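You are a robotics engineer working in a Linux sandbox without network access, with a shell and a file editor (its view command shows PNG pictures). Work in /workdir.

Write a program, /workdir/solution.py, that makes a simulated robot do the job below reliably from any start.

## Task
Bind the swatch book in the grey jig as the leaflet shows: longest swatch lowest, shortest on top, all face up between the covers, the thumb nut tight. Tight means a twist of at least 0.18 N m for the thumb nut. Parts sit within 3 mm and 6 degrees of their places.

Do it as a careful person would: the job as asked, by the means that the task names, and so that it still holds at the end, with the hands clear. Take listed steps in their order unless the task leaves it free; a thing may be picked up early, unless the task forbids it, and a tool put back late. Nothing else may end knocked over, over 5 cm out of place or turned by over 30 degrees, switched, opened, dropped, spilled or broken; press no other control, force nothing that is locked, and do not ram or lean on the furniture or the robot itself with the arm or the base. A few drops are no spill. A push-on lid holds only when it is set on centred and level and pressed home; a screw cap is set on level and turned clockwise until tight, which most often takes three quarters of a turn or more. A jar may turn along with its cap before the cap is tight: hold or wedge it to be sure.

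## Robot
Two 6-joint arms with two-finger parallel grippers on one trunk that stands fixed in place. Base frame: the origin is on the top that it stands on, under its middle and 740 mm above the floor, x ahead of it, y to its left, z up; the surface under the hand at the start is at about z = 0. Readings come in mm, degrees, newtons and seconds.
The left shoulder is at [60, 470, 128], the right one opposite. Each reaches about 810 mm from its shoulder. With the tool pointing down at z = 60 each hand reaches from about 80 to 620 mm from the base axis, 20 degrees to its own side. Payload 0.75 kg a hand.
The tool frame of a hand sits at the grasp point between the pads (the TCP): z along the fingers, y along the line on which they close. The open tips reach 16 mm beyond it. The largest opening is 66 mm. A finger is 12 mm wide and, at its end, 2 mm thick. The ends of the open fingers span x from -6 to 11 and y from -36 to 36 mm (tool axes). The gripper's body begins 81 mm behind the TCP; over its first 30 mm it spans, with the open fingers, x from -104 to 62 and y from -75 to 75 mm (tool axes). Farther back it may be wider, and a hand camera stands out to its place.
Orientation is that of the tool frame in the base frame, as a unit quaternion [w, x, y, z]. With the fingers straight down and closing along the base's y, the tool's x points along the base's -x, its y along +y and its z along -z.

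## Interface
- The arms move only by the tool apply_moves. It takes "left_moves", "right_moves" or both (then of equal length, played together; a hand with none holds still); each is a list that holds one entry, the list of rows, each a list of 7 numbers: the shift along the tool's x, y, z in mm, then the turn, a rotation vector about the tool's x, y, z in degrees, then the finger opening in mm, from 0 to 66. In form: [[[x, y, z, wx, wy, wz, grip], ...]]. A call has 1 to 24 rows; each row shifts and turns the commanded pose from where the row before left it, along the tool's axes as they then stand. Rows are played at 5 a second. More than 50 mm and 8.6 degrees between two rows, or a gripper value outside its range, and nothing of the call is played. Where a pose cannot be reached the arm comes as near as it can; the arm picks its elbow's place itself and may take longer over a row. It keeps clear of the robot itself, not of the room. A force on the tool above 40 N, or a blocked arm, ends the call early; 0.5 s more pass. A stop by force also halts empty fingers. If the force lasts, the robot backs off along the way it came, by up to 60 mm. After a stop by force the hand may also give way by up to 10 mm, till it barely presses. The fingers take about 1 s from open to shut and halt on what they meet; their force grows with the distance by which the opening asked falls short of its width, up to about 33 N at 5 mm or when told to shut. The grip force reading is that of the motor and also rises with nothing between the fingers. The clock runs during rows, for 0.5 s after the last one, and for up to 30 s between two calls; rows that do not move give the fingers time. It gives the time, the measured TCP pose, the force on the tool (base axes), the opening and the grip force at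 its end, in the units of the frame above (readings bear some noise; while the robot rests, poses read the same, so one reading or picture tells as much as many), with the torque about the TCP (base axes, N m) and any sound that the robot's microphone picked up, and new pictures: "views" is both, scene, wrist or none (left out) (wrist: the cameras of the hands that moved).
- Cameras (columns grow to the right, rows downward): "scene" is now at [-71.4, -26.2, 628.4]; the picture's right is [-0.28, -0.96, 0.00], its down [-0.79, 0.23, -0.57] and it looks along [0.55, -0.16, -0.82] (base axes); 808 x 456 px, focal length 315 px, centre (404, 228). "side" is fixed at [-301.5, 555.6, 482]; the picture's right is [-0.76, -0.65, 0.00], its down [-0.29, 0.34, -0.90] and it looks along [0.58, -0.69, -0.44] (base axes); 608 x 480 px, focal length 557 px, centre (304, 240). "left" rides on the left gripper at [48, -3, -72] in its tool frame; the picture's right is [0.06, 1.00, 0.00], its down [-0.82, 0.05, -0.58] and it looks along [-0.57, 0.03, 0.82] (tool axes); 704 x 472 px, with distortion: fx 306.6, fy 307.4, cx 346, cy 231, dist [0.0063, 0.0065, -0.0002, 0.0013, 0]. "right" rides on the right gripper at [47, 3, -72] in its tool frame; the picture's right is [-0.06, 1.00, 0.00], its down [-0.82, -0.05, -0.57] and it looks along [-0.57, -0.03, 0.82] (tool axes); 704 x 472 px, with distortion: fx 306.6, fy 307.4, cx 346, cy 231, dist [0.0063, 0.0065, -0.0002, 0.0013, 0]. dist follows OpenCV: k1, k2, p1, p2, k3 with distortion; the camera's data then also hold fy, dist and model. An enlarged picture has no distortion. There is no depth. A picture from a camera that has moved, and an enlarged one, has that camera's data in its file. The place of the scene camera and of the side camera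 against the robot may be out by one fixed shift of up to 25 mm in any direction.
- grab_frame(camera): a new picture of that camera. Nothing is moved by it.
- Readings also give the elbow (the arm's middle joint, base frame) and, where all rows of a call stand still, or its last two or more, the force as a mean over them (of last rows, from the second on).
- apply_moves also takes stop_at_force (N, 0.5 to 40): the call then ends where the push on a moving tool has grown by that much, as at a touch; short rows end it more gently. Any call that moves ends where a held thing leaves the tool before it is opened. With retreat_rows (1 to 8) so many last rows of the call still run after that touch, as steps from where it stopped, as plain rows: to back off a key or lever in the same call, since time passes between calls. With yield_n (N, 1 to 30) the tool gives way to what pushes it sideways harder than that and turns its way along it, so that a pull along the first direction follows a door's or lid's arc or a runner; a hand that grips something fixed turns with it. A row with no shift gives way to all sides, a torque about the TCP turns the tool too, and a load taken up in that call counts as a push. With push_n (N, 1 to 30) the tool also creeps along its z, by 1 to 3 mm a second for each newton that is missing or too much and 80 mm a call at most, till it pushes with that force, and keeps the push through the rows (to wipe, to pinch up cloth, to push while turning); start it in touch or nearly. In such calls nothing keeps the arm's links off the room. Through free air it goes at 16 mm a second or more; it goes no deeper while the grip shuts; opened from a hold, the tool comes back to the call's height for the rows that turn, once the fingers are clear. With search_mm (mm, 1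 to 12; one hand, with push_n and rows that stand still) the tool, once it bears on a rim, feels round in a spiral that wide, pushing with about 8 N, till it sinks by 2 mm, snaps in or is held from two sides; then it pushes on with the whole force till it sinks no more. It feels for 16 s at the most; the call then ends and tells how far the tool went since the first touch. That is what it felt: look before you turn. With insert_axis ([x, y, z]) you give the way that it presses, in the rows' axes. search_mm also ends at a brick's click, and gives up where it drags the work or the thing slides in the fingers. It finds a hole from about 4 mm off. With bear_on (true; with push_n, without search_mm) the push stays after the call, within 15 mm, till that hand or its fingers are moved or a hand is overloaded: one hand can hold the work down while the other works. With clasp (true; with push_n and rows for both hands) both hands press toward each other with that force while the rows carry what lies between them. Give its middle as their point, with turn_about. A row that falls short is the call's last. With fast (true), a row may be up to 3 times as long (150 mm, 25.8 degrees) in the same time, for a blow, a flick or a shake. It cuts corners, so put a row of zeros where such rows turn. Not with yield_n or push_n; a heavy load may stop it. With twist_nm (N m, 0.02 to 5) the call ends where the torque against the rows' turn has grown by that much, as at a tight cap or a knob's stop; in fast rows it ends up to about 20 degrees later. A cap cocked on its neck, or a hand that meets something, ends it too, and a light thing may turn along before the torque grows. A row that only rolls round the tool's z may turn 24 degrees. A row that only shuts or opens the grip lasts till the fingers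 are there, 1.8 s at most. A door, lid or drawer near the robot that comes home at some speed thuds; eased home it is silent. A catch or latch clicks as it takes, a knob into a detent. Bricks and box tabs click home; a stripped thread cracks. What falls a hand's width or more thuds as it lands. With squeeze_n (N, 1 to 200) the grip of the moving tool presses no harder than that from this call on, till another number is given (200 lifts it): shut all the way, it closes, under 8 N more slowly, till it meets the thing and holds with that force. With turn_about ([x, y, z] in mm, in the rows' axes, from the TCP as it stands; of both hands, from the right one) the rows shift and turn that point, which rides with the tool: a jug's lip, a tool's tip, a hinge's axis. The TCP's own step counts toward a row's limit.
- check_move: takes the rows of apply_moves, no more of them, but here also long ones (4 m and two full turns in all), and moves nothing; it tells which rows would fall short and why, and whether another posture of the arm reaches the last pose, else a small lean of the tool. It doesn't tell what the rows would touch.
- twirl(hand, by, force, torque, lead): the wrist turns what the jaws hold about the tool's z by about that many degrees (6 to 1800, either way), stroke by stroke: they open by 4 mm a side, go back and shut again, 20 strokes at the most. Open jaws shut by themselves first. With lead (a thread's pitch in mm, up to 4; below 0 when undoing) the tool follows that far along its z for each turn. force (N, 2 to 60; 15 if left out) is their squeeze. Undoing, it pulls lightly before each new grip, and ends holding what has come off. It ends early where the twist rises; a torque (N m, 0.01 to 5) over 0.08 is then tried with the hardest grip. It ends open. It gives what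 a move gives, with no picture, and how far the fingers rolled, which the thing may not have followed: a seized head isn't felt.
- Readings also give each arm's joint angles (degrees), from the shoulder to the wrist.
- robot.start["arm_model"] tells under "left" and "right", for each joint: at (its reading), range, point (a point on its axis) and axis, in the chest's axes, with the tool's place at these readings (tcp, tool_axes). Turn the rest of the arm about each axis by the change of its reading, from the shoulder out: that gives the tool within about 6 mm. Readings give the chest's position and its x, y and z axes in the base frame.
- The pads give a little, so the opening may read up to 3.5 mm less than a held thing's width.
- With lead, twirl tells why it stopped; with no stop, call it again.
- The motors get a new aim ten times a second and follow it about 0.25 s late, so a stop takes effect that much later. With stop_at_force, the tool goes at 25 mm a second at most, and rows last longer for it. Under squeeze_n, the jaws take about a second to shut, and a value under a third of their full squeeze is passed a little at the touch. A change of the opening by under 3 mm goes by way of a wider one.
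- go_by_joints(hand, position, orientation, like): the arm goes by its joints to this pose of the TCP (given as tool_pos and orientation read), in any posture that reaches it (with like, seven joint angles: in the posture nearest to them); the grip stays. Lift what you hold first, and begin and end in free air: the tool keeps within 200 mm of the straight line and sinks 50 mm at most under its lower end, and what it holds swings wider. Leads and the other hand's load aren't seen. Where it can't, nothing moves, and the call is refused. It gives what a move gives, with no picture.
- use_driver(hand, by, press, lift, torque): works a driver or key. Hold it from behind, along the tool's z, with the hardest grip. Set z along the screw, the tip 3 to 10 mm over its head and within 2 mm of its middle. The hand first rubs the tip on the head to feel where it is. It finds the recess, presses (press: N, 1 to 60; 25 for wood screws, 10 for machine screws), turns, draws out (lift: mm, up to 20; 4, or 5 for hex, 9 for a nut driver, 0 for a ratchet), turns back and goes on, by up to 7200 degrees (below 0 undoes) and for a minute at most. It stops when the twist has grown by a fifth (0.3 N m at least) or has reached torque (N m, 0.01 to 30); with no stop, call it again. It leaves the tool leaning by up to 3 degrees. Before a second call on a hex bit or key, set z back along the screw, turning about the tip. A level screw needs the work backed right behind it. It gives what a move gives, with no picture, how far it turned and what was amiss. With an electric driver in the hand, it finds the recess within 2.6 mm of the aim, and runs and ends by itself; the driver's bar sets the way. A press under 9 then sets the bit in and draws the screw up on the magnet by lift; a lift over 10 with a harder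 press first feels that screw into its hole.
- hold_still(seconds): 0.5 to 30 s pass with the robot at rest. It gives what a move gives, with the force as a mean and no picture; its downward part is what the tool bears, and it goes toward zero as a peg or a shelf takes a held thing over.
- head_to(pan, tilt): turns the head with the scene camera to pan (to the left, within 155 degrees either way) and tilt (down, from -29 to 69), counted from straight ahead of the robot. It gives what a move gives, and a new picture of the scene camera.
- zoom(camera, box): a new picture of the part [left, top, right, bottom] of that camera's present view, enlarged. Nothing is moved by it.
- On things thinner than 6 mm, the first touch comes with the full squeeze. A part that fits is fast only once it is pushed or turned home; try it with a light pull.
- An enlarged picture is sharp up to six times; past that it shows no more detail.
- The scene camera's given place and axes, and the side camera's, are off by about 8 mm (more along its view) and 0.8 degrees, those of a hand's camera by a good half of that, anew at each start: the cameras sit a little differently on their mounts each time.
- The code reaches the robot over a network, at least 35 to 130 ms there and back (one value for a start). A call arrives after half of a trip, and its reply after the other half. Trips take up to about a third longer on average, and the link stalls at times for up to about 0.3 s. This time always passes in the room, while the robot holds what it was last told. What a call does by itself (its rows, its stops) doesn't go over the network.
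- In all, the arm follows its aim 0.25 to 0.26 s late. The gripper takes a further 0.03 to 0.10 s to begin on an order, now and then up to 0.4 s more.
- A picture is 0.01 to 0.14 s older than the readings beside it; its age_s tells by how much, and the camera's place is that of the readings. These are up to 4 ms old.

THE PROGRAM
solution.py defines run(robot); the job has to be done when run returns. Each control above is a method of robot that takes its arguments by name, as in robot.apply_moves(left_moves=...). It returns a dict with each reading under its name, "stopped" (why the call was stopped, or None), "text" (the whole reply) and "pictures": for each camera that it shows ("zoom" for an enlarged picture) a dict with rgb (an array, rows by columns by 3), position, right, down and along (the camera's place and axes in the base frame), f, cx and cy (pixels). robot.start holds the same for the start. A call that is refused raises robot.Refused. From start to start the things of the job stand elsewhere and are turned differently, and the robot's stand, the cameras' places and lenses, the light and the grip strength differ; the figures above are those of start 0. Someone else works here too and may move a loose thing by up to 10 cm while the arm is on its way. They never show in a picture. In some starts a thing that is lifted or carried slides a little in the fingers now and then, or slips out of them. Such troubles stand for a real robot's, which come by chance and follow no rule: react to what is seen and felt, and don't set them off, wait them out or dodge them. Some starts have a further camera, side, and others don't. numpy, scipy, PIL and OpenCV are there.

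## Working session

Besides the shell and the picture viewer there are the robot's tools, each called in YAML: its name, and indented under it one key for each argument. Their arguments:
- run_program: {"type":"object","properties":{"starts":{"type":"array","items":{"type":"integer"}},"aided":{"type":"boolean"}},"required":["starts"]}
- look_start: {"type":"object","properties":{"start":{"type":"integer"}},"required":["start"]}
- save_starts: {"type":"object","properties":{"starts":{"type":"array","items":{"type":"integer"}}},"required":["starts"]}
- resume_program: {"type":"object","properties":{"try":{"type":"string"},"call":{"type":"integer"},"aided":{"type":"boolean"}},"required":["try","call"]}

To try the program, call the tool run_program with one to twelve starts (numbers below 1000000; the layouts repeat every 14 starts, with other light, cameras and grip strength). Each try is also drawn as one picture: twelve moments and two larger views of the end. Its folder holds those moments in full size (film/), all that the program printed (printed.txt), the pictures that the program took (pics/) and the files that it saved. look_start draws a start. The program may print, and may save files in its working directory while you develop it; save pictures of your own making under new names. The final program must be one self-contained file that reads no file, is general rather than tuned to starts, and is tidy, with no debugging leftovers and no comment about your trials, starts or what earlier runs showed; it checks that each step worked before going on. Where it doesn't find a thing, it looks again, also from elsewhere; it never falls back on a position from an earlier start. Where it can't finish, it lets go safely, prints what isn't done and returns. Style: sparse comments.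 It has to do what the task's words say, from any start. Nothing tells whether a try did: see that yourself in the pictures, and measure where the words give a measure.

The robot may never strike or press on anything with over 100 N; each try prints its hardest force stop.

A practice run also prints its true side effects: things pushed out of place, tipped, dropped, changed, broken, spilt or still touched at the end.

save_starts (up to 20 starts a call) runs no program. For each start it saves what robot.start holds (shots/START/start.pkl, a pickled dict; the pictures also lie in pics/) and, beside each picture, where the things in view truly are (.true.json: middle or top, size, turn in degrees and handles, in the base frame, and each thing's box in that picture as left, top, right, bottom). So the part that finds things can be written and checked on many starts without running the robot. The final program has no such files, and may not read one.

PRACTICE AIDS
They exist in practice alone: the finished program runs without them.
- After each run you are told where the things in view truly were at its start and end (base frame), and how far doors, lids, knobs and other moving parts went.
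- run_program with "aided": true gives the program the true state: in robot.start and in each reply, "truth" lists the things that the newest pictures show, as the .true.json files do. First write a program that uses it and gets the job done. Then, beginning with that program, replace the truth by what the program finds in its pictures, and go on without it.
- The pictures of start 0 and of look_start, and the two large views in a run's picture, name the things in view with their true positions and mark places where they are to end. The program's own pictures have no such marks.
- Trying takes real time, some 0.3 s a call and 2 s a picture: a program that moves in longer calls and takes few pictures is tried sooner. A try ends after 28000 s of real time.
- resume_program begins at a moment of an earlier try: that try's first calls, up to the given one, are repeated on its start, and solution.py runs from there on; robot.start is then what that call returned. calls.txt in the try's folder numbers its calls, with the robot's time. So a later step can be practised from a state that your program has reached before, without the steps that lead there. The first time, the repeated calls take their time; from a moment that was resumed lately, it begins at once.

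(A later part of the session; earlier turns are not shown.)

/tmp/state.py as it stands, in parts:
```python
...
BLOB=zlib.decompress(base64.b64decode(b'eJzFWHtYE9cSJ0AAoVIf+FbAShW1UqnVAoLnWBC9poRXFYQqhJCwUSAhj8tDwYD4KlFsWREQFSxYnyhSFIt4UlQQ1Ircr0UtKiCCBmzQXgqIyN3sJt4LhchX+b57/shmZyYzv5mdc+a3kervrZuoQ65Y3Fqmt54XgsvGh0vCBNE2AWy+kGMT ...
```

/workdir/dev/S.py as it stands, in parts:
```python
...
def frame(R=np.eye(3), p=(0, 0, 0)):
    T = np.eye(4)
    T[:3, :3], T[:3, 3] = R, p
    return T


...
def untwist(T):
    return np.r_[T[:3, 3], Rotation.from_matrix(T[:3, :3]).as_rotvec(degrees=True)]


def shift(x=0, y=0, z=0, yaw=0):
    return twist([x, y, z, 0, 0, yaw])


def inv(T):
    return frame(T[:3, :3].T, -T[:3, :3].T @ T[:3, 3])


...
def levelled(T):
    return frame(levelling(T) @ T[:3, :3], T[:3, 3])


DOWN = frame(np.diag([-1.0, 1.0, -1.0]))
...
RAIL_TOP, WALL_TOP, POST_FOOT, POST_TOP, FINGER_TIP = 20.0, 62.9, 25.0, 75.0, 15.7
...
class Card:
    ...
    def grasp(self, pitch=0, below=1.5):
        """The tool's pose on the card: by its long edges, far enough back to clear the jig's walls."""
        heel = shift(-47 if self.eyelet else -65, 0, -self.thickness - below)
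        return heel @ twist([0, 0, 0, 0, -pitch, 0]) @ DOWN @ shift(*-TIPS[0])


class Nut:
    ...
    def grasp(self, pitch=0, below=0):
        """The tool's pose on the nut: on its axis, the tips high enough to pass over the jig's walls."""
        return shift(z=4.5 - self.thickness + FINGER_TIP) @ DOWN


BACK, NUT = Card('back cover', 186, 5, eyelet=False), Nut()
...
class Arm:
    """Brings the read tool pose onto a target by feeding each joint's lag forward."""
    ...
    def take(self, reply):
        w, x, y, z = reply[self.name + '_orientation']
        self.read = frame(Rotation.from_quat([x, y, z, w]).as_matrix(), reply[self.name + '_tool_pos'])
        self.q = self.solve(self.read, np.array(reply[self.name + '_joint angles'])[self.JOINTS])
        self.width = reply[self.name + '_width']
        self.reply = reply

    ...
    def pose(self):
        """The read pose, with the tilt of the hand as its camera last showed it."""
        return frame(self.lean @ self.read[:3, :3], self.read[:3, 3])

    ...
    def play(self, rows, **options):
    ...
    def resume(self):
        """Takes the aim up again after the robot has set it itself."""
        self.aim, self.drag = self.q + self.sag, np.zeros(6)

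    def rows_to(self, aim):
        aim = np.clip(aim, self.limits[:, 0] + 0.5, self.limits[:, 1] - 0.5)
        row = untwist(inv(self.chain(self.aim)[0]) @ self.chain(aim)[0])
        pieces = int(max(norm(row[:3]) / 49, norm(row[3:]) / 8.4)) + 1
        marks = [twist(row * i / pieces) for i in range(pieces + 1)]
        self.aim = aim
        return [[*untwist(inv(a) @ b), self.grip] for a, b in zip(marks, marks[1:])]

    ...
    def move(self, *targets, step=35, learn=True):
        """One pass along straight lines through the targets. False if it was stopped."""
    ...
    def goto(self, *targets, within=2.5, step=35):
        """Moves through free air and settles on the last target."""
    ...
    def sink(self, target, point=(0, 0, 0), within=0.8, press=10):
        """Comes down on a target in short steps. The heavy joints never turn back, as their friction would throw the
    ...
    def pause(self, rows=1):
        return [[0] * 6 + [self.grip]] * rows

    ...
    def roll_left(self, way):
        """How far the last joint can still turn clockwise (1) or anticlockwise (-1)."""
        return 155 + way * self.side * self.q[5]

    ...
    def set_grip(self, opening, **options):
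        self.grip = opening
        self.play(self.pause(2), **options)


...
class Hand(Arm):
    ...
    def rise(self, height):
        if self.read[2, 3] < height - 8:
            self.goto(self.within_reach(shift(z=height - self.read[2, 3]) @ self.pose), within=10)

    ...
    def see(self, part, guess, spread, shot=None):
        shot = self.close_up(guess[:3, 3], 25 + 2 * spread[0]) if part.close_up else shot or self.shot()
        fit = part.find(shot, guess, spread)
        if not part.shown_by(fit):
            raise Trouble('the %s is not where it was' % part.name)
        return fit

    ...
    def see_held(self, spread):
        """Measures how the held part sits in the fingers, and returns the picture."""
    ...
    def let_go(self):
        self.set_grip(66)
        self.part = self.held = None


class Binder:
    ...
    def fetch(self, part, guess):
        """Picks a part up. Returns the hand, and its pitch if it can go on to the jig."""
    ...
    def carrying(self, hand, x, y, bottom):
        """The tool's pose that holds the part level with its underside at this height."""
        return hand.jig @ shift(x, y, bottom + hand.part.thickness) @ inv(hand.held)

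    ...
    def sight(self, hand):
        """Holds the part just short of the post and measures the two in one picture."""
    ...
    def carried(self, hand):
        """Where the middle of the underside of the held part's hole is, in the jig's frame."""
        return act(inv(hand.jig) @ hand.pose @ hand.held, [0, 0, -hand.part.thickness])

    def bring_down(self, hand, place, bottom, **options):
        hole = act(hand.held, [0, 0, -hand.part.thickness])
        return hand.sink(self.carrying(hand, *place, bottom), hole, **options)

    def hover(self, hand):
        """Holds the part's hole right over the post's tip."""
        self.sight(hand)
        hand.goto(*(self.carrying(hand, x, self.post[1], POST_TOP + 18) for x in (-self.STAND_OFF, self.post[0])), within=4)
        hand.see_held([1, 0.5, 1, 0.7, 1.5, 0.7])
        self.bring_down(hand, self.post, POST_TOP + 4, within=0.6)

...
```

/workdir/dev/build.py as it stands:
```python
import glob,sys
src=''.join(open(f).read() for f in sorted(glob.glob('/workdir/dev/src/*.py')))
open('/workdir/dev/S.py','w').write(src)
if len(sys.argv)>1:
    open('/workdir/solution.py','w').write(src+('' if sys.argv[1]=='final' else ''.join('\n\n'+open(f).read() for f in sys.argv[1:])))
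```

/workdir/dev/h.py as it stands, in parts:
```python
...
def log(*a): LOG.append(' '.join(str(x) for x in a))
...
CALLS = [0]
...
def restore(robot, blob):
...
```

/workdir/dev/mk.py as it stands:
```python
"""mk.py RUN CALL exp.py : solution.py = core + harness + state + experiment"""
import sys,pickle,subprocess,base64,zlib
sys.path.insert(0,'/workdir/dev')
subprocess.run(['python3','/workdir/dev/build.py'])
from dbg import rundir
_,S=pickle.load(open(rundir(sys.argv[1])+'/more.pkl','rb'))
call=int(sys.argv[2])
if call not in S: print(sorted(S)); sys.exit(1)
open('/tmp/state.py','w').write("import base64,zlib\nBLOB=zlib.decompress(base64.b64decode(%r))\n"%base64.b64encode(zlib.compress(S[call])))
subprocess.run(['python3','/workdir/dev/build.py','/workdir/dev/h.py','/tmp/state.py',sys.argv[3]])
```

```bash
cd /workdir/dev; cat > e9.py <<'E'
def experiment(robot):
    b = restore(robot, BLOB); h = b.hands[1]; out = []
    def state(tag):
        r = robot.grab_frame(camera=h.name); t = {x['name']: x for x in r['truth']}
        log('  ', tag, 'tool', untwist(inv(h.jig) @ h.pose @ DOWN), 'F', h.reply['right_wrist_force'], 'Mz', h.reply['right_moment'][2], 'w', h.width,
            [(*map(int, t[k]['centre']), int(t[k]['yaw']), t[k]['tilt']) for k in ('thumb nut', 'front cover', 'back cover') if k in t])
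    h, _ = b.fetch(NUT, shift(466, -336, 15) @ inv(h.offset))
    b.sight(h)
    e = np.eye(6)
    for roll in (0, 2, 8):
        h.goto(b.carrying(h, 0, 0, POST_TOP + 60)); h.move(b.carrying(h, 0, 0, POST_TOP + 45))
        q0 = np.array(h.reply['right_joint angles'])[Arm.JOINTS]; p0 = h.read[:3, 3]
        for i in range(10):
            h.play(h.rows_to(h.aim + 0.15 * e[1] + roll * (-1) ** i * e[5]) + h.pause(2))
            log('roll', roll, np.array(h.reply['right_joint angles'])[Arm.JOINTS] - q0, h.read[:3, 3] - p0, h.reply['right_wrist_force'])
        for i in range(8):
            h.play(h.rows_to(h.aim + 0.08 * e[3] + roll * (-1) ** i * e[5]) + h.pause(2))
            log('yaw roll', roll, np.array(h.reply['right_joint angles'])[Arm.JOINTS] - q0, h.read[:3, 3] - p0, h.reply['right_wrist_force'])
    for off in ((2.5, 0), (0, -3), (-2, 2)):
        b.sight(h)
        place = b.post + off
        h.goto(*(b.carrying(h, x, place[1], POST_TOP + 18) for x in (-46, place[0])), within=4)
        b.bring_down(h, place, POST_TOP + 4, within=0.6)
        log('carried', b.carried(h), 'post', b.post); state('over')
        h.take(robot.apply_moves(right_moves=[[[0, 0, 0, 0, 0, 0, 0]] * 6], push_n=6, search_mm=5))
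        log(h.reply['stopped'], h.reply['text'][-400:].replace('\n', ' | ')); h.resume()
        log('carried', b.carried(h))
        h.see_held([1, 0.5, 2.5, 1, 4, 1]); log('carried', b.carried(h), 'held', untwist(h.held)); state('on')
        h.move(shift(z=25) @ h.pose); state('up')
E
python3 mk.py 017_start4 564 e9.py
```

```text
(no output)
```

resume_program:
  try: "017_start4"
  call: 564
  aided: true

```text
start 4: the program ran to its end; ended at 887 s after 93 calls; force stops 0; side effects: none; picture: runs/023_start4/film.png
truly, at the start (base frame, mm): back cover middle [409.0, 121.0, 43.0], turned 4.0 degrees; grey swatch middle [244.0, -279.0, 18.0], turned -93.0 degrees; blue swatch middle [206.0, 235.0, 18.0], turned -67.0 degrees; green swatch middle [276.0, 80.0, 18.0], turned -67.0 degrees; yellow swatch middle [255.0, -450.0, 18.0], turned -93.0 degrees; orange swatch middle [190.0, 320.0, 18.0], turned -67.0 degrees; pink swatch middle [278.0, -195.0, 18.0], turned -93.0 degrees; purple swatch middle [276.0, -365.0, 18.0], turned -93.0 degrees; white swatch middle [271.0, 170.0, 18.0], turned -67.0 degrees; front cover middle [453.0, -240.0, 19.0], turned -170.0 degrees; thumb nut middle [468.0, -334.0, 8.0], turned -98.0 degrees; card rest middle [409.0, 121.0, 8.0], turned 4.0 degrees; card rest middle [242.0, -321.0, 8.0], turned -93.0 degrees; card rest middle [222.0, 196.0, 8.0], turned -67.0 degrees; card rest middle [453.0, -240.0, 8.0], turned -170.0 degrees; leaflet middle [640.0, 11.0, 133.0], turned -89.0 degrees
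truly, at the end (base frame, mm): back cover middle [298.0, -50.0, 47.0], turned -90.0 degrees; grey swatch middle [302.0, -52.0, 27.0], turned -88.0 degrees; blue swatch middle [309.0, -50.0, 31.0], turned -90.0 degrees; green swatch middle [314.0, -50.0, 35.0], turned -90.0 degrees; yellow swatch middle [320.0, -49.0, 39.0], turned -90.0 degrees; orange swatch middle [326.0, -50.0, 43.0], turned -90.0 degrees; pink swatch middle [332.0, -49.0, 48.0], turned -91.0 degrees; purple swatch middle [338.0, -50.0, 52.0], turned -89.0 degrees; white swatch middle [344.0, -50.0, 56.0], turned -89.0 degrees; front cover middle [352.0, -50.0, 61.0], turned -88.0 degrees; thumb nut middle [375.0, -49.0, 77.0], turned -30.0 degrees; card rest middle [409.0, 121.0, 8.0], turned 4.0 degrees; card rest middle [451.0, -241.0, 8.0], turned -170.0 degrees; card rest middle [222.0, 196.0, 8.0], turned -67.0 degrees; rolled sock middle [322.0, 485.0, 22.0], turned -23.0 degrees; rolled sock middle [250.0, 485.0, 22.0], turned -90.0 degrees
ng: %s' % (self.name, self.reply['stopped']))
<run_path>.Trouble: the right hand met something: stopped in row 4 (right hand): the held thing left the tool; the commanded pose is now the measured one
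```

```bash
cd /workdir; cat runs/023*/log.txt | grep -v '^  #' | cut -c1-420
```

```text
way_for ['thumb nut'] call 0 t 0
   way right (0, True)
seize ['right', 'thumb nut'] call 2 t 768
    sink fetch/seize True -0.3,0.3,7.0 -0.1,0.2,3.8 -0.2,0.2,0.7 rot [0. 0. 0.] F [0.3, 0.4, 1.4] elbow 99
    sink fetch/seize True 0.2,-1.3,10.5 0.3,-0.8,4.9 0.2,0.3,1.7 0.4,0.3,0.5 rot [0.2 0.1 0. ] F [1.5, 0.7, 1.1] elbow 100
sight ['right'] call 13 t 784
roll 0 [ 0.  -0.1  0.5  0.  -0.4  0. ] [-0.2 -0.6 -1.5] [6.5, 8.3, 0.1]
roll 0 [-0.1 -0.1  0.5 -0.3  0.   0. ] [-0.4 -2.3 -1.7] [0.6, 1.7, -1.4]
roll 0 [-0.1 -0.1  0.5  0.   0.1  0. ] [-1.3 -2.3 -1.4] [-3.6, -3.4, -2.2]
roll 0 [-0.1 -0.1  0.5  0.  -0.1  0. ] [-0.8 -1.4 -1.1] [0.4, 1.8, -0.7]
roll 0 [-0.1 -0.1  0.4  0.   0.1  0. ] [-0.5 -1.8 -0.6] [-1.5, -1.5, -1.4]
roll 0 [-0.1 -0.1 -0.1 -0.1  0.6  0. ] [-0.3 -2.3  1.4] [-6.0, -7.4, -2.7]
roll 0 [-0.1 -0.1 -0.1 -0.1  0.6  0.1] [ 0.  -2.1  1.5] [-3.0, -4.5, -1.6]
roll 0 [-0.1 -0.1 -0.1 -0.1  0.1  0.1] [ 1.1 -0.8  1.5] [0.0, -0.1, 1.2]
roll 0 [-0.2 -0.1 -0.1 -0.1  0.   0.1] [ 1.4 -0.5  1.1] [1.2, 1.2, 0.9]
roll 0 [-0.2  0.   0.1 -0.2 -0.1  0.3] [ 1.2 -1.  -0.1] [-0.9, -1.1, 0.2]
yaw roll 0 [-0.2  0.   0.1 -0.2 -0.1  0.3] [ 1.1 -1.  -0.4] [-1.4, -1.1, 0.0]
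yaw roll 0 [-0.2  0.   0.1 -0.2 -0.1  0.3] [ 1.1 -1.2 -0.7] [-1.7, -2.2, 0.5]
yaw roll 0 [-0.2  0.2  0.1  0.4  0.2  0.3] [-0.7 -0.9 -2. ] [-4.1, -4.6, -1.4]
yaw roll 0 [-0.2  0.2  0.1  0.4  0.2  0.3] [-0.6 -0.9 -2.1] [-3.6, -4.3, -1.9]
yaw roll 0 [-0.2  0.2  0.1  0.4  0.3  0.3] [-0.5 -0.9 -2.2] [-3.6, -4.0, -1.0]
yaw roll 0 [-0.2  0.4  0.   0.4  0.4  0.3] [-1.  -1.2 -3.7] [-4.1, -5.0, -1.5]
yaw roll 0 [-0.2  0.4  0.   0.4  0.4  0.3] [-0.9 -1.1 -3.7] [-4.0, -6.0, -2.5]
yaw roll 0 [-0.2  0.5 -0.3  0.4  0.5  0.3] [-0.6 -0.7 -3.4] [-5.9, -7.8, -2.2]
roll 2 [ 0.   0.   0.2 -0.3  0.2  1.2] [ 0.  -1.5 -0.7] [1.5, 1.2, -1.0]
roll 2 [ 0.   0.   0.3 -0.3  0.1 -0.1] [-0.2 -1.3 -0.9] [3.7, 3.4, -0.6]
roll 2 [ 0.1 -0.1  0.3 -0.3  0.2  1.4] [-0.4 -1.4 -0.9] [0.4, -0.4, -1.0]
roll 2 [ 0.1 -0.1  0.3 -0.2  0.1 -0.1] [-0.4 -1.1 -0.9] [2.2, 1.6, -0.7]
roll 2 [ 0.1 -0.1  0.5 -0.2 -0.3  1.3] [-0.1 -0.4 -1.9] [3.9, 3.5, 0.3]
roll 2 [ 0.1 -0.1  0.5 -0.2 -0.3 -0.1] [-0.2 -0.7 -2.1] [1.1, 1.8, 0.4]
roll 2 [ 0.1 -0.1  0.5 -0.2  0.1  1.4] [-0.9 -1.5 -2.3] [-4.2, -5.8, -1.6]
roll 2 [ 0.1  0.   0.5 -0.3  0.1  0. ] [-0.6 -1.4 -2.4] [-2.1, -4.3, -1.0]
roll 2 [ 0.1  0.3  0.3 -0.3 -0.2  1.1] [ 0.1  0.  -4.1] [2.4, 1.7, 1.3]
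roll 2 [ 0.1  0.3  0.4 -0.1 -0.2  0.1] [-0.4  0.3 -4.3] [0.5, 0.9, 1.0]
yaw roll 2 [ 0.1  0.4  0.4 -0.1  0.1  1.4] [-1.1 -0.5 -5.1] [-4.0, -5.8, -2.3]
yaw roll 2 [ 0.1  0.4  0.3 -0.2  0.   0. ] [-0.7 -0.3 -5.1] [-1.6, -2.6, -0.6]
yaw roll 2 [ 0.1  0.4  0.3 -0.1  0.3  1.4] [-1.8 -1.2 -5.9] [-4.7, -6.9, -1.6]
yaw roll 2 [ 0.1  0.5  0.3 -0.1 -0.2 -0.1] [-0.7  0.7 -5.8] [1.6, 2.1, 1.2]
yaw roll 2 [0.2 0.5 0.3 0.  0.  1.2] [-1.3  0.  -5.9] [-1.9, -1.3, -1.1]
yaw roll 2 [ 0.2  0.5  0.3  0.2 -0.3  0.1] [-1.3  1.1 -6.1] [2.2, 1.6, 1.8]
yaw roll 2 [0.2 0.5 0.2 0.3 0.5 1.2] [-2.9 -0.2 -6. ] [-5.4, -7.7, -3.0]
yaw roll 2 [0.2 0.6 0.1 0.4 0.3 0.1] [-2.6  0.9 -6. ] [-1.3, -2.0, 0.6]
roll 8 [ 0.  -0.2  0.5  0.  -0.4  7.7] [-0.2 -0.4 -0.3] [6.8, 7.8, 0.6]
roll 8 [ 0.  -0.2  0.5 -0.1 -0.3  0.5] [-0.2 -0.9 -0.2] [2.1, 3.3, -0.6]
roll 8 [ 0.  -0.2  0.6 -0.1 -0.2  7.7] [-0.4 -1.5 -0.6] [1.0, 2.0, -0.9]
roll 8 [ 0.  -0.2  0.7  0.  -0.5  0.4] [-0.3 -0.5 -1.2] [4.1, 5.0, 0.6]
roll 8 [ 0.  -0.3  0.8  0.1 -0.4  7.8] [-0.9 -1.4 -1.4] [2.0, 0.7, -1.0]
roll 8 [ 0.  -0.3  0.8 -0.2 -0.5  0.8] [ 0.1 -1.3 -1.4] [3.5, 3.6, 1.3]
roll 8 [ 0.  -0.3  0.9  0.  -0.6  7.9] [-0.3 -1.1 -2.2] [2.8, 5.1, 1.2]
roll 8 [ 0.  -0.3  0.9  0.  -0.3  0.5] [-1.2 -1.9 -2.2] [0.6, -0.4, 0.2]
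roll 8 [-0.1 -0.3  0.9  0.1 -0.4  7.4] [-1.3 -1.4 -2.3] [-0.5, -1.2, -0.3]
roll 8 [-0.1 -0.2  0.9 -0.1 -0.2  0.5] [-1.2 -2.7 -3. ] [-4.5, -4.6, -0.8]
yaw roll 8 [-0.1  0.   0.8  0.1  0.1  7.9] [-2.1 -2.5 -3.8] [-4.3, -7.1, -2.9]
yaw roll 8 [-0.1  0.   0.8  0.3 -0.4  0.6] [-1.2 -0.8 -3.9] [1.3, 2.9, 1.1]
yaw roll 8 [-0.1  0.   0.8  0.3 -0.3  7.4] [-1.5 -1.1 -4.1] [0.7, 1.0, 0.5]
yaw roll 8 [-0.1  0.   0.9  0.3 -0.3  0.5] [-1.5 -1.2 -4.2] [1.4, 1.2, 0.3]
yaw roll 8 [-0.1  0.   0.9  0.5 -0.2  7.7] [-2.6 -1.4 -4.3] [-3.0, -3.2, -0.7]
yaw roll 8 [-0.1  0.   0.9  0.6 -0.4  0.2] [-2.2 -0.3 -4.4] [1.7, 3.3, 0.4]
yaw roll 8 [-0.1  0.   0.9  0.6 -0.1  7.6] [-3.1 -1.4 -4.5] [-2.0, -3.2, -2.1]
yaw roll 8 [-0.1  0.   0.9  0.7 -0.1  0.4] [-3.2 -1.  -4.4] [-3.0, -3.2, -1.1]
sight ['right'] call 77 t 864
    sink run/experiment True -3.6,0.1,12.2 0.9,0.8,8.6 0.2,0.9,3.8 0.0,-0.3,-0.2 rot [-0.4 -0.4 -0.1] F [1.3, 2.0, 1.9] elbow 61
carried [ 1.9 -0.  78.8] post [-0.7  0.3]
   over tool [ 3.2  0.1 98.9 -0.5 -0.1 -0. ] F [1.3, 2.0, 1.9] Mz 0.03 w 24.6 [(378, -51, 84, -30, 2), (350, -50, 61, -90, 0), (297, -49, 47, -90, 0)]
  STOPPED apply_moves stopped in row 6 (right hand): it sank and bears again, or is held from two sides; the commanded pose is now the measured one
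stopped in row 6 (right hand): it sank and bears again, or is held from two sides; the commanded pose is now the measured one -283.1, 332.1] | right joints allow a turn about the tool's z of: [110.0, -230.0] | the right tool went since the first touch: [-3.3, 3.7, -6.2] | chest position: [-0.2, 0.1, 127.8] | chest axes: [[1.0, 0.0, 0.0001], [0.0, 1.0, 0.0], [-0.0001, 0.0, 1.0]] | head pan, tilt: [0.0, 51.9] | stopped
carried [-1.8  3.5 70.4]
carried [-1.4  3.6 70.6] held [  1.2  -0.    4.9  -0.1 179.7  -0.1]
   on tool [-0.4  3.9 90.5 -0.9 -0.4 -1.1] F [0.4, -0.7, 3.8] Mz 0.02 w 24.6 [(374, -48, 77, -31, 1), (350, -48, 61, -90, 1), (297, -49, 48, -90, 1)]
   up tool [ -2.2   2.6 106.2  -1.5   0.3  -1.2] F [-0.1, 0.6, -5.7] Mz -0.04 w 24.6 [(372, -49, 93, -31, 4), (349, -49, 75, -90, 4), (297, -50, 58, -90, 4)]
sight ['right'] call 91 t 884
  STOPPED apply_moves stopped in row 4 (right hand): the held thing left the tool; the commanded pose is now the measured one
    mv line_up/goto miss [-20.2   4.  -10.3] F [-1.4, -0.8, -2.3] w 0.2 part [-66.5   3.1  79.7  -1.7   1.9   1.6]
TROUBLE in sight the right hand met something: stopped in row 4 (right hand): the held thing left the tool; the commanded pose is now the measured one
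Traceback (most recent call last):
  File "solution.py", line 1159, in run
    try: (globals().get('experiment') or _run)(Counting(robot))
         ~~~~~~~~~~~~~~~~~~~~~~~~~~~~~~~~~~~~~^^^^^^^^^^^^^^^^^
  File "solution.py", line 1199, in experiment
    b.sight(h)
    ~~~~~~~^^^
  File "solution.py", line 1143, in wrapped
    try: r = inner(self, *a, **k)
             ~~~~~^^^^^^^^^^^^^^^
  File "solution.py", line 957, in sight
    shot = self.line_up(hand, -self.STAND_OFF, 0, POST_TOP)
  File "solution.py", line 949, in line_up
    hand.goto(self.carrying(hand, x, y, bottom))
    ~~~~~~~~~^^^^^^^^^^^^^^^^^^^^^^^^^^^^^^^^^^^
  File "solution.py", line 525, in goto
    raise Trouble('the %s hand met something: %s' % (self.name, self.reply['stopped']))
<run_path>.Trouble: the right hand met something: stopped in row 4 (right hand): the held thing left the tool; the commanded pose is now the measured one

END real 125 calls 93
```

```bash
cd /workdir/dev; cat > e10.py <<'E'
def experiment(robot):
    b = restore(robot, BLOB); h = b.hands[1]; out = []
    def state(tag):
        r = robot.grab_frame(camera=h.name); t = {x['name']: x for x in r['truth']}
        log('  ', tag, 'call', CALLS[0], 'tool', untwist(inv(h.jig) @ h.pose @ DOWN), 'F', h.reply['right_wrist_force'], 'Mz', h.reply['right_moment'][2], 'w', h.width,
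            [(*map(int, t[k]['centre']), int(t[k]['yaw']), t[k]['tilt']) for k in ('thumb nut', 'front cover', 'back cover') if k in t])
    h, _ = b.fetch(NUT, shift(466, -336, 15) @ inv(h.offset))
    b.hover(h)
    log('carried', b.carried(h), 'post', b.post); state('over')
    h.take(robot.apply_moves(right_moves=[[[0, 0, 0, 0, 0, 0, 0]] * 6], push_n=5, search_mm=4))
    log(h.reply['stopped'], [l for l in h.reply['text'].split('\n') if 'first touch' in l]); h.resume()
    h.see_held([1, 0.5, 2.5, 1, 4, 1]); log('carried', b.carried(h), 'held', untwist(h.held)); state('on')
    if b.carried(h)[2] > 72: return
    nut = h.pose @ h.held
    for k in range(12):
        ok = h.roll(h.roll_left(1) if k else min(h.roll_left(1), 90), step=14, twist_nm=0.1); state('turned %d' % k)
        if not ok: break
        h.set_grip(44)
        h.roll(-h.roll_left(-1))
        nut = frame(h.pose[:3, :3] @ DOWN[:3, :3], nut[:3, 3])
        nut = h.see(NUT, levelled(nut), [2, 2, 3]).pose
        log('   nut', untwist(inv(h.jig) @ nut)[:3], 'in tool', (inv(h.pose) @ nut)[:3, 3])
        h.sink(nut @ NUT.grasp(), (0, 0, 10), within=1.2)
        h.set_grip(0); state('shut')
    if not ok:
        for k in range(16):
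            if h.roll_left(1) < 5: break
            ok = h.roll(4, step=2); state('more %d' % k)
            if abs(h.reply['right_moment'][2]) > 0.45: break
    h.let_go(); state('end'); h.rise(130); state('end')
E
python3 mk.py 017_start4 564 e10.py
```

```text
(no output)
```

resume_program:
  try: "017_start4"
  call: 564
  aided: true

```text
start 4: the program ran to its end; ended at 949 s after 129 calls; force stops 0; side effects: none; picture: runs/024_start4/film.png
truly, at the start (base frame, mm): back cover middle [409.0, 121.0, 43.0], turned 4.0 degrees; grey swatch middle [244.0, -279.0, 18.0], turned -93.0 degrees; blue swatch middle [206.0, 235.0, 18.0], turned -67.0 degrees; green swatch middle [276.0, 80.0, 18.0], turned -67.0 degrees; yellow swatch middle [255.0, -450.0, 18.0], turned -93.0 degrees; orange swatch middle [190.0, 320.0, 18.0], turned -67.0 degrees; pink swatch middle [278.0, -195.0, 18.0], turned -93.0 degrees; purple swatch middle [276.0, -365.0, 18.0], turned -93.0 degrees; white swatch middle [271.0, 170.0, 18.0], turned -67.0 degrees; front cover middle [453.0, -240.0, 19.0], turned -170.0 degrees; thumb nut middle [468.0, -334.0, 8.0], turned -98.0 degrees; card rest middle [409.0, 121.0, 8.0], turned 4.0 degrees; card rest middle [242.0, -321.0, 8.0], turned -93.0 degrees; card rest middle [222.0, 196.0, 8.0], turned -67.0 degrees; card rest middle [453.0, -240.0, 8.0], turned -170.0 degrees; leaflet middle [640.0, 11.0, 133.0], turned -89.0 degrees
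truly, at the end (base frame, mm): back cover middle [298.0, -47.0, 47.0], turned -93.0 degrees; grey swatch middle [302.0, -48.0, 27.0], turned -91.0 degrees; blue swatch middle [309.0, -47.0, 31.0], turned -92.0 degrees; green swatch middle [314.0, -48.0, 36.0], turned -92.0 degrees; yellow swatch middle [321.0, -47.0, 40.0], turned -93.0 degrees; orange swatch middle [326.0, -48.0, 44.0], turned -92.0 degrees; pink swatch middle [332.0, -47.0, 48.0], turned -93.0 degrees; purple swatch middle [338.0, -48.0, 52.0], turned -92.0 degrees; white swatch middle [345.0, -49.0, 56.0], turned -92.0 degrees; front cover middle [351.0, -49.0, 61.0], turned -92.0 degrees; thumb nut middle [375.0, -51.0, 71.0], turned -72.0 degrees; card rest middle [409.0, 121.0, 8.0], turned 4.0 degrees; card rest middle [451.0, -241.0, 8.0], turned -170.0 degrees; leaflet middle [640.0, 11.0, 133.0], turned -89.0 degrees; rolled sock middle [322.0, 485.0, 22.0], turned -23.0 degrees; rolled sock middle [250.0, 485.0, 22.0], turned -90.0 degrees
```

```bash
cd /workdir; cat runs/024*/log.txt | grep -v '^  #' | cut -c1-300
```

```text
way_for ['thumb nut'] call 0 t 0
   way right (0, True)
seize ['right', 'thumb nut'] call 2 t 768
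    sink fetch/seize True -0.1,0.9,7.3 0.2,0.5,3.7 -0.0,0.3,0.5 rot [0.  0.  0.2] F [0.4, 0.0, 2.7] elbow 99
    sink fetch/seize True 0.4,-1.0,10.6 0.0,-1.1,5.4 0.6,0.0,2.2 0.7,0.1,-0.0 rot [ 0.3 -0.  -0.1] F [0.7, 0.4, 1.3] elbow 100
sight ['right'] call 13 t 784
    sink experiment/hover True -1.8,0.7,13.3 -0.5,1.1,6.6 0.5,0.1,3.9 0.3,-0.2,0.8 rot [ 0.1 -0.2 -0. ] F [0.7, 0.6, 1.8] elbow 62
carried [-0.4  0.1 79.8] post [-0.7  0.4]
   over call 24 tool [ 1.   0.1 99.8  0.2  0.1 -0.1] F [0.7, 0.6, 1.8] Mz 0.01 w 24.5 [(375, -51, 86, -30, 2), (350, -50, 61, -90, 0), (297, -49, 47, -90, 0)]
  STOPPED apply_moves stopped in row 6 (right hand): it sank and bears again, or is held from two sides; the commanded pose is now the measured one
stopped in row 6 (right hand): it sank and bears again, or is held from two sides; the commanded pose is now the measured one ['the right tool went since the first touch: [-1.3, 0.9, -6.0]']
carried [-0.5  2.4 70.1] held [  1.3  -0.    4.9   0.2 179.8   0.2]
   on call 28 tool [ 0.6  2.3 89.9  0.5 -0.4 -0.8] F [-0.6, 0.3, 3.5] Mz -0.03 w 24.5 [(375, -49, 77, -31, 0), (351, -49, 61, -89, 0), (298, -49, 47, -90, 0)]
   turned 0 call 30 tool [ -0.    1.4  89.9   0.6  -0.2 -90.5] F [0.6, 2.5, 2.1] Mz 0.09 w 24.5 [(376, -48, 77, -120, 1), (352, -49, 61, -90, 1), (298, -48, 48, -90, 1)]
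   nut [-1.5  1.2 84.9] in tool [-0.8 -0.5  5.4]
    sink run/experiment True 1.0,-0.0,0.2 rot [ 0.3 -0.6  0.3] F [0.2, 0.1, 0.0] elbow 63
   shut call 35 tool [   1.     2.4   90.5    1.     0.4 -149.6] F [-1.0, -0.8, 0.2] Mz -0.11 w 24.5 [(375, -50, 77, -121, 0), (352, -50, 61, -90, 0), (298, -49, 47, -90, 0)]
   turned 1 call 37 tool [ -0.2   2.5  90.    0.6   0.  -98.7] F [0.6, 0.4, 0.3] Mz 0.09 w 24.5 [(375, -50, 76, -69, 0), (351, -50, 61, -89, 0), (298, -49, 48, -91, 0)]
   nut [-1.7 -0.  84.1] in tool [-1.5  0.7  5.1]
    sink run/experiment True 1.1,1.4,-0.0 1.2,0.4,0.0 1.4,0.8,-0.3 -1.0,-0.6,-0.4 rot [-0.3  0.3 -0.2] F [-0.7, -1.9, -1.0] elbow 64
   shut call 45 tool [  -2.9   -0.2   89.    -0.5   -0.1 -150.6] F [-0.1, -1.1, -1.1] Mz -0.01 w 24.8 [(375, -50, 76, -69, 0), (351, -50, 61, -89, 0), (298, -49, 47, -91, 0)]
   turned 2 call 47 tool [ -1.   -1.   89.5  -0.4   0.1 -99. ] F [-2.4, -3.4, -0.2] Mz 0.09 w 25.1 [(375, -50, 76, -19, 1), (351, -49, 62, -93, 1), (298, -46, 49, -93, 1)]
   nut [-2.2  0.2 83.1] in tool [ 0.6 -1.3  6.4]
    sink run/experiment True 0.1,-1.4,1.2 0.7,0.9,1.3 0.0,0.5,0.5 rot [0.2 0.6 0.2] F [2.8, 3.6, 1.0] elbow 64
   shut call 54 tool [  -1.8    0.6   88.7   -0.6    0.4 -150.4] F [1.7, 3.0, 1.7] Mz 0.05 w 25.1 [(375, -50, 75, -19, 0), (351, -49, 61, -93, 0), (298, -46, 47, -93, 0)]
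   turned 3 call 56 tool [ -1.   -0.7  87.8  -0.1   0.4 -99.6] F [-0.3, 0.0, 0.0] Mz 0.12 w 25.0 [(375, -50, 74, 31, 0), (351, -49, 61, -92, 0), (298, -47, 47, -93, 0)]
   nut [-2.2  0.  82.3] in tool [ 2.5 -1.4  5.1]
    sink run/experiment True -1.6,-2.4,-0.1 2.2,2.0,-0.1 -1.0,-1.4,0.1 -0.7,-0.9,0.2 rot [-0.   0.8  0.1] F [-2.3, -4.2, -1.1] elbow 64
   shut call 64 tool [  -2.2   -0.    87.5   -0.9    0.5 -150.5] F [1.1, 1.4, 1.9] Mz 0.05 w 25.4 [(375, -50, 74, 31, 0), (351, -49, 61, -92, 0), (298, -46, 47, -93, 0)]
   turned 4 call 66 tool [ -1.   -0.1  87.4  -0.1   0.5 -99.8] F [0.3, -0.5, -0.1] Mz 0.09 w 25.4 [(375, -49, 73, 82, 1), (351, -49, 61, -93, 1), (298, -45, 48, -93, 1)]
   nut [-2.3  0.7 81.4] in tool [ 0.7 -0.8  5.8]
    sink run/experiment True -0.3,-1.1,0.6 rot [0.3 0.3 0.4] F [2.2, 1.5, 0.7] elbow 64
   shut call 71 tool [  -1.5    0.7   87.1   -0.2    0.4 -150.2] F [1.1, 0.4, 1.1] Mz -0.05 w 25.0 [(375, -50, 73, 82, 0), (351, -49, 61, -92, 0), (298, -46, 47, -93, 0)]
   turned 5 call 73 tool [ -1.    0.6  87.1  -0.1   0.4 -98.7] F [0.8, -0.1, 0.8] Mz 0.06 w 24.8 [(374, -50, 73, 136, 0), (351, -49, 62, -93, 0), (298, -46, 48, -93, 0)]
   nut [-2.   0.5 80.7] in tool [0.4 0.2 6.4]
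    sink run/experiment True -0.4,-0.0,1.2 1.0,0.2,1.2 0.3,-0.0,1.0 0.1,-0.0,0.9 rot [0.1 0.4 0.1] F [0.7, -0.4, 1.1] elbow 64
   shut call 81 tool [  -2.     0.8   86.9   -0.6    0.7 -150.9] F [-1.3, -2.2, 0.6] Mz 0.0 w 24.6 [(375, -50, 72, 136, 1), (351, -49, 61, -93, 0), (298, -46, 47, -93, 0)]
   turned 6 call 83 tool [ -0.8   0.1  86.6  -0.1   0.5 -99.2] F [1.7, 0.5, -0.3] Mz 0.09 w 24.6 [(375, -50, 72, -172, 1), (351, -49, 62, -92, 1), (298, -46, 48, -93, 1)]
   nut [-1.9  0.5 79.6] in tool [ 2.  -0.6  6.1]
    sink run/experiment True -1.6,-1.5,0.9 1.7,1.2,1.2 1.2,1.2,1.0 -0.0,0.2,0.6 rot [0.4 0.5 0.1] F [2.9, 1.8, 1.2] elbow 64
   shut call 91 tool [  -2.3    0.4   84.9   -0.7    0.7 -150.2] F [2.8, 1.2, 0.7] Mz 0.02 w 24.6 [(375, -50, 71, -172, 0), (351, -49, 61, -92, 0), (298, -46, 47, -93, 0)]
  STOPPED apply_moves stopped in row 18 (right hand): the torque grew by the amount asked; the commanded pose is now the measured one
   turned 7 call 93 tool [ -0.2  -1.1  84.7   0.1   0.4 -24.3] F [-3.6, -4.0, -1.1] Mz -0.05 w 24.5 [(374, -52, 71, -45, 1), (350, -51, 61, -89, 1), (297, -51, 48, -90, 1)]
   more 0 call 95 tool [  0.6  -0.2  84.3   0.5   0.4 -27.3] F [2.8, 5.3, 3.1] Mz 0.12 w 24.5 [(375, -51, 71, -48, 1), (351, -49, 61, -91, 1), (298, -47, 48, -92, 1)]
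   more 1 call 97 tool [  0.5  -0.3  84.2   0.4   0.4 -31.2] F [-1.6, -2.0, -1.6] Mz 0.12 w 24.5 [(375, -51, 71, -52, 0), (351, -49, 61, -92, 0), (298, -47, 47, -93, 0)]
   more 2 call 99 tool [  0.6  -0.2  84.    0.4   0.4 -35.1] F [3.7, 4.5, 4.7] Mz 0.15 w 24.5 [(375, -50, 71, -55, 0), (351, -49, 61, -92, 0), (298, -46, 47, -93, 0)]
   more 3 call 101 tool [  0.5  -0.5  84.1   0.4   0.4 -38.8] F [0.0, -1.6, -1.0] Mz 0.2 w 24.5 [(375, -51, 71, -58, 0), (351, -49, 61, -92, 0), (298, -47, 47, -93, 0)]
   more 4 call 103 tool [  0.5  -0.5  84.1   0.3   0.3 -42.7] F [1.4, 1.2, 2.0] Mz 0.2 w 24.5 [(375, -51, 71, -60, 0), (351, -49, 61, -92, 0), (298, -46, 47, -93, 0)]
   more 5 call 105 tool [  0.3  -0.4  84.    0.3   0.4 -47. ] F [0.9, 1.8, -0.9] Mz 0.21 w 24.6 [(375, -50, 71, -62, 0), (351, -49, 61, -92, 0), (298, -46, 47, -93, 0)]
   more 6 call 107 tool [  0.2  -0.3  83.8   0.4   0.4 -51. ] F [3.5, 4.0, 3.3] Mz 0.23 w 25.0 [(375, -50, 71, -64, 0), (351, -49, 61, -92, 0), (298, -46, 47, -93, 0)]
   more 7 call 109 tool [  0.2  -0.2  83.8   0.4   0.4 -54.5] F [1.7, 0.2, 0.7] Mz 0.27 w 25.1 [(375, -50, 71, -65, 0), (351, -49, 61, -92, 0), (298, -46, 47, -93, 0)]
   more 8 call 111 tool [  0.1  -0.3  83.9   0.2   0.5 -59.2] F [2.3, 1.4, 0.7] Mz 0.3 w 25.1 [(375, -51, 71, -68, 0), (351, -49, 61, -92, 0), (298, -46, 47, -93, 0)]
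   more 9 call 113 tool [  0.   -0.3  83.9   0.2   0.5 -62.8] F [0.8, -0.3, 1.0] Mz 0.25 w 25.0 [(375, -51, 71, -70, 0), (351, -49, 61, -92, 0), (298, -46, 47, -93, 0)]
   more 10 call 115 tool [ -0.2  -0.1  83.9   0.2   0.6 -66.8] F [2.2, 2.7, 1.1] Mz 0.22 w 25.0 [(375, -51, 71, -71, 0), (351, -49, 61, -92, 0), (298, -46, 47, -93, 0)]
   more 11 call 117 tool [ -0.3   0.2  83.6   0.4   0.6 -70.7] F [2.5, 5.4, 1.8] Mz 0.16 w 25.1 [(375, -50, 71, -71, 0), (351, -49, 61, -92, 0), (298, -46, 47, -93, 0)]
   more 12 call 119 tool [ -0.7   0.   83.7   0.3   0.6 -74.8] F [-0.1, -0.8, -0.3] Mz 0.14 w 25.0 [(375, -51, 71, -71, 0), (351, -49, 61, -92, 0), (298, -47, 47, -93, 0)]
   more 13 call 121 tool [ -0.6  -0.5  83.8   0.1   0.6 -78.8] F [-0.5, -0.6, 0.3] Mz 0.13 w 24.9 [(375, -51, 71, -72, 0), (351, -49, 61, -92, 0), (298, -47, 47, -93, 0)]
   more 14 call 123 tool [ -0.7  -0.3  83.8   0.2   0.6 -82.8] F [-1.0, 0.5, -0.3] Mz 0.17 w 24.9 [(375, -51, 71, -72, 0), (351, -49, 61, -92, 0), (298, -47, 47, -93, 0)]
   more 15 call 125 tool [ -0.8  -0.2  83.8   0.2   0.6 -87. ] F [-0.9, -1.5, 0.2] Mz 0.19 w 24.9 [(375, -51, 71, -72, 0), (351, -49, 61, -92, 0), (298, -46, 47, -93, 0)]
   end call 127 tool [ -0.7  -1.2  84.5  -0.1   0.4 -87.4] F [-2.3, -2.7, -1.2] Mz 0.0 w 66.0 [(375, -51, 71, -72, 0), (351, -49, 61, -92, 0), (298, -47, 47, -93, 0)]
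   end call 129 tool [ -1.   -1.6 127.1   0.1   0.5 -87.1] F [-0.2, -0.1, -2.1] Mz -0.03 w 66.0 [(375, -51, 71, -72, 0), (351, -49, 61, -92, 0), (298, -47, 47, -93, 0)]
END real 335 calls 129
```

```bash
cd /workdir; wc -l runs/024*/calls.txt; sed -n '560,568p;650,662p' runs/024*/calls.txt | cut -c1-200; grep '^  #' runs/024*/log.txt | cut -c1-200 | tail -12
```

```text
693 runs/024_start4/calls.txt
560 760.1 s grab_frame
561 761.9 s apply_moves
562 763.1 s apply_moves
563 764.6 s apply_moves
564 764.0 s grab_frame
565 768.3 s apply_moves
566 768.4 s zoom
567 772.1 s apply_moves
568 772.2 s zoom
650 910.7 s zoom
651 912.8 s apply_moves
652 913.8 s apply_moves
653 914.8 s apply_moves
654 916.2 s apply_moves
655 916.5 s grab_frame
656 923.9 s apply_moves
657 924.0 s grab_frame
658 925.2 s apply_moves
659 925.4 s grab_frame
660 926.6 s apply_moves
661 926.7 s grab_frame
662 927.9 s apply_moves
  #3 line_up/see_held thumb nut [325.7 -43.6  92.4  -0.1  -0.3  -2.2] d [-0.1  0.1  0.1 -0.  -0.   0. ] sup [0.91, 0.91]
  #4 sight/fit_jig jig_shape [372.8 -45.4   0.7  -0.   -0.   -1.9] d [ 0.6  0.8 -0.  -0.  -0.  -0. ] sup [1.0, 1.0]
  #5 sight/see_post tip_shape [372.1 -45.   75.7  -0.   -0.   -1.9] d [-0.3  0.3 -0.  -0.   0.  -0. ] sup [0.97]
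  #6 hover/see_held thumb nut [370.3 -44.2 108.   -0.1   0.2  -2.2] d [-0.1 -0.   0.1 -0.  -0.  -0.1] sup [0.97, 0.8]
  #7 experiment/see_held thumb nut [372.2 -43.   85.8   0.4  -0.6  -2.6] d [ 0.   0.  -0.1 -0.   0.  -0.2] sup [0.95, 0.88]
  #8 run/experiment thumb nut [ 371.3  -44.1   85.6   -0.     0.  -152.5] d [ 0.   0.  -0.   0.   0.  -0.1] sup [0.99, 0.95]
  #9 run/experiment thumb nut [ 371.1  -45.3   84.8   -0.    -0.  -161.2] d [ 0.   0.  -0.1  0.   0.   0.2] sup [0.99, 0.96]
  #10 run/experiment thumb nut [ 370.6  -45.    83.8    0.     0.  -151.4] d [-0.1  0.   0.2  0.  -0.   0. ] sup [0.96, 0.95]
  #11 run/experiment thumb nut [ 370.6  -45.3   83.    -0.    -0.  -161.2] d [-0.   0.   0.1  0.   0.  -0.3] sup [0.95, 0.93]
  #12 run/experiment thumb nut [ 370.5  -44.6   82.1    0.    -0.  -149.9] d [-0.1  0.   0.2  0.  -0.   0.2] sup [0.99, 0.96]
  #13 run/experiment thumb nut [ 370.8  -44.7   81.4   -0.     0.  -155.7] d [ 0. -0.  0.  0. -0.  0.] sup [1.0, 0.92]
  #14 run/experiment thumb nut [ 370.9  -44.8   80.3    0.     0.  -144.1] d [-0.1  0.   0.1  0.  -0.  -0.2] sup [0.97, 0.9]
```

View /workdir/runs/024_start4/film.png

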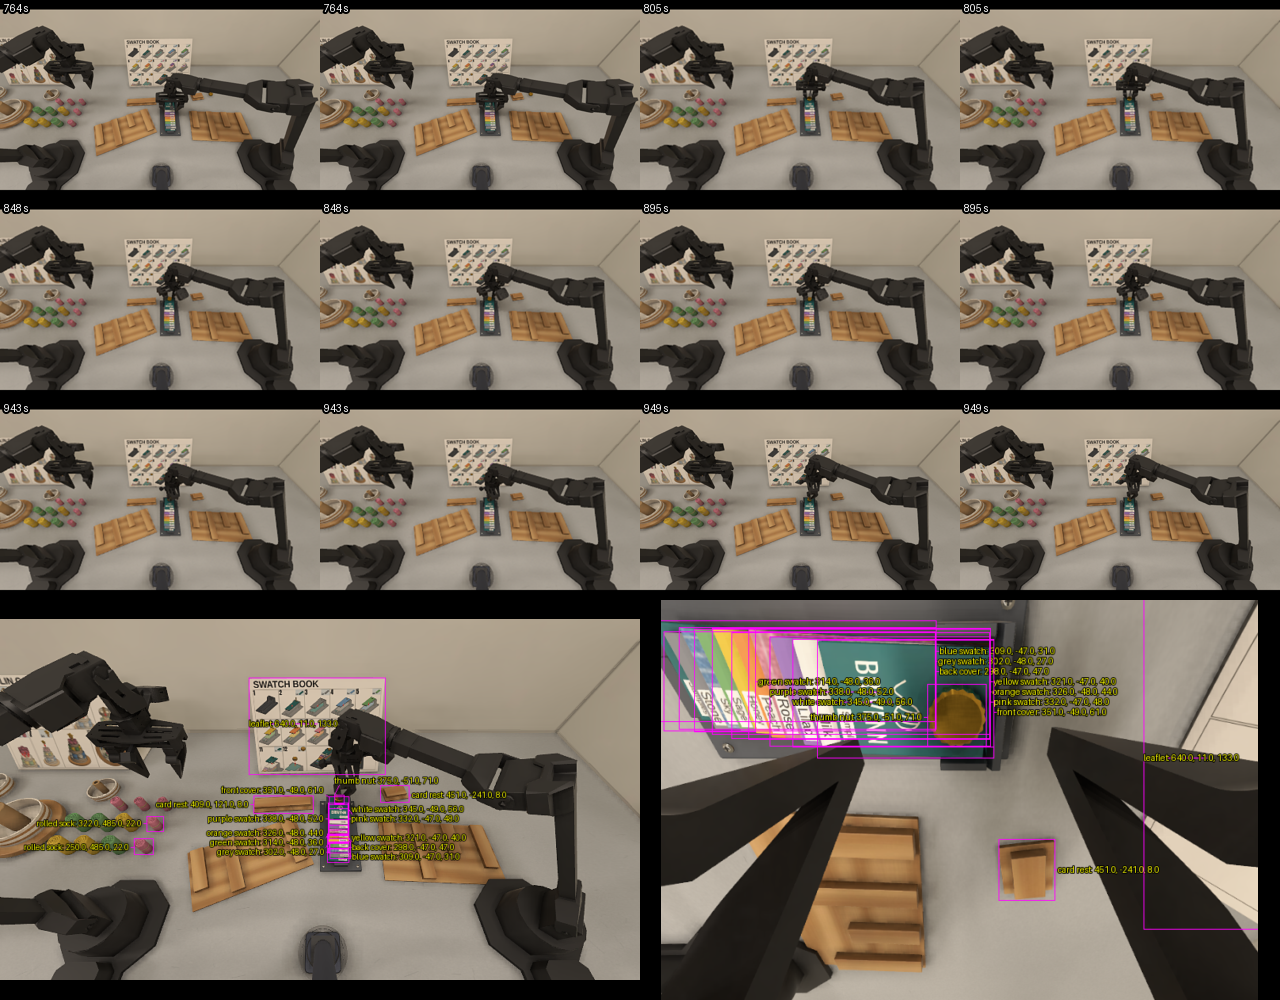

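```bash
cd /workdir/dev; cat > e11.py <<'E'
def experiment(robot):
    b = restore(robot, BLOB); h = b.hands[1]; h.grip = 0
    h.play(h.pause())
    def state(tag):
        r = robot.grab_frame(camera=h.name); t = {x['name']: x for x in r['truth']}
        log('  ', tag, 'call', CALLS[0], 'tool', untwist(inv(h.jig) @ h.pose @ DOWN), 'F', h.reply['right_wrist_force'], 'Mz', h.reply['right_moment'][2], 'w', h.width, 'ff', h.reply['right_finger_force'],
            [(*map(int, t[k]['centre']), int(t[k]['yaw']), t[k]['tilt']) for k in ('thumb nut', 'front cover', 'back cover') if k in t])
    h.roll(200, step=14, twist_nm=0.1); state('free')
    h.roll(60, step=3, twist_nm=0.1); state('0.1')
    for level in (0.12, 0.15, 0.18, 0.21, 0.24, 0.27, 0.3, 0.35, 0.45):
        h.set_grip(44); h.roll(-75); h.roll(4, step=2); state('open'); h.set_grip(0); state('shut')
        h.roll(69, step=3, twist_nm=level); state('%.2f' % level)
    h.let_go(); state('end')
E
python3 mk.py 017_start4 564 e11.py
```

```text
(no output)
```

resume_program:
  try: "024_start4"
  call: 655
  aided: true

```text
start 4: the program ran to its end; ended at 1017 s after 79 calls; force stops 0; side effects: none; picture: runs/025_start4/film.png
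truly, at the start (base frame, mm): back cover middle [409.0, 121.0, 43.0], turned 4.0 degrees; grey swatch middle [244.0, -279.0, 18.0], turned -93.0 degrees; blue swatch middle [206.0, 235.0, 18.0], turned -67.0 degrees; green swatch middle [276.0, 80.0, 18.0], turned -67.0 degrees; yellow swatch middle [255.0, -450.0, 18.0], turned -93.0 degrees; orange swatch middle [190.0, 320.0, 18.0], turned -67.0 degrees; pink swatch middle [278.0, -195.0, 18.0], turned -93.0 degrees; purple swatch middle [276.0, -365.0, 18.0], turned -93.0 degrees; white swatch middle [271.0, 170.0, 18.0], turned -67.0 degrees; front cover middle [453.0, -240.0, 19.0], turned -170.0 degrees; thumb nut middle [468.0, -334.0, 8.0], turned -98.0 degrees; card rest middle [409.0, 121.0, 8.0], turned 4.0 degrees; card rest middle [242.0, -321.0, 8.0], turned -93.0 degrees; card rest middle [222.0, 196.0, 8.0], turned -67.0 degrees; card rest middle [453.0, -240.0, 8.0], turned -170.0 degrees; leaflet middle [640.0, 11.0, 133.0], turned -89.0 degrees
truly, at the end (base frame, mm): back cover middle [272.0, -50.0, 49.0], turned -91.0 degrees; grey swatch middle [276.0, -52.0, 29.0], turned -89.0 degrees; blue swatch middle [283.0, -51.0, 33.0], turned -90.0 degrees; green swatch middle [288.0, -51.0, 37.0], turned -90.0 degrees; yellow swatch middle [295.0, -51.0, 41.0], turned -90.0 degrees; orange swatch middle [301.0, -51.0, 45.0], turned -90.0 degrees; pink swatch middle [306.0, -50.0, 49.0], turned -91.0 degrees; purple swatch middle [313.0, -51.0, 53.0], turned -89.0 degrees; white swatch middle [319.0, -51.0, 57.0], turned -89.0 degrees; front cover middle [326.0, -51.0, 62.0], turned -90.0 degrees; thumb nut middle [350.0, -51.0, 71.0], turned -71.0 degrees; card rest middle [409.0, 121.0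, 8.0], turned 4.0 degrees; card rest middle [451.0, -241.0, 8.0], turned -170.0 degrees; leaflet middle [640.0, 11.0, 133.0], turned -89.0 degrees; rolled sock middle [322.0, 485.0, 22.0], turned -23.0 degrees; card rest middle [222.0, 196.0, 8.0], turned -67.0 degrees
```

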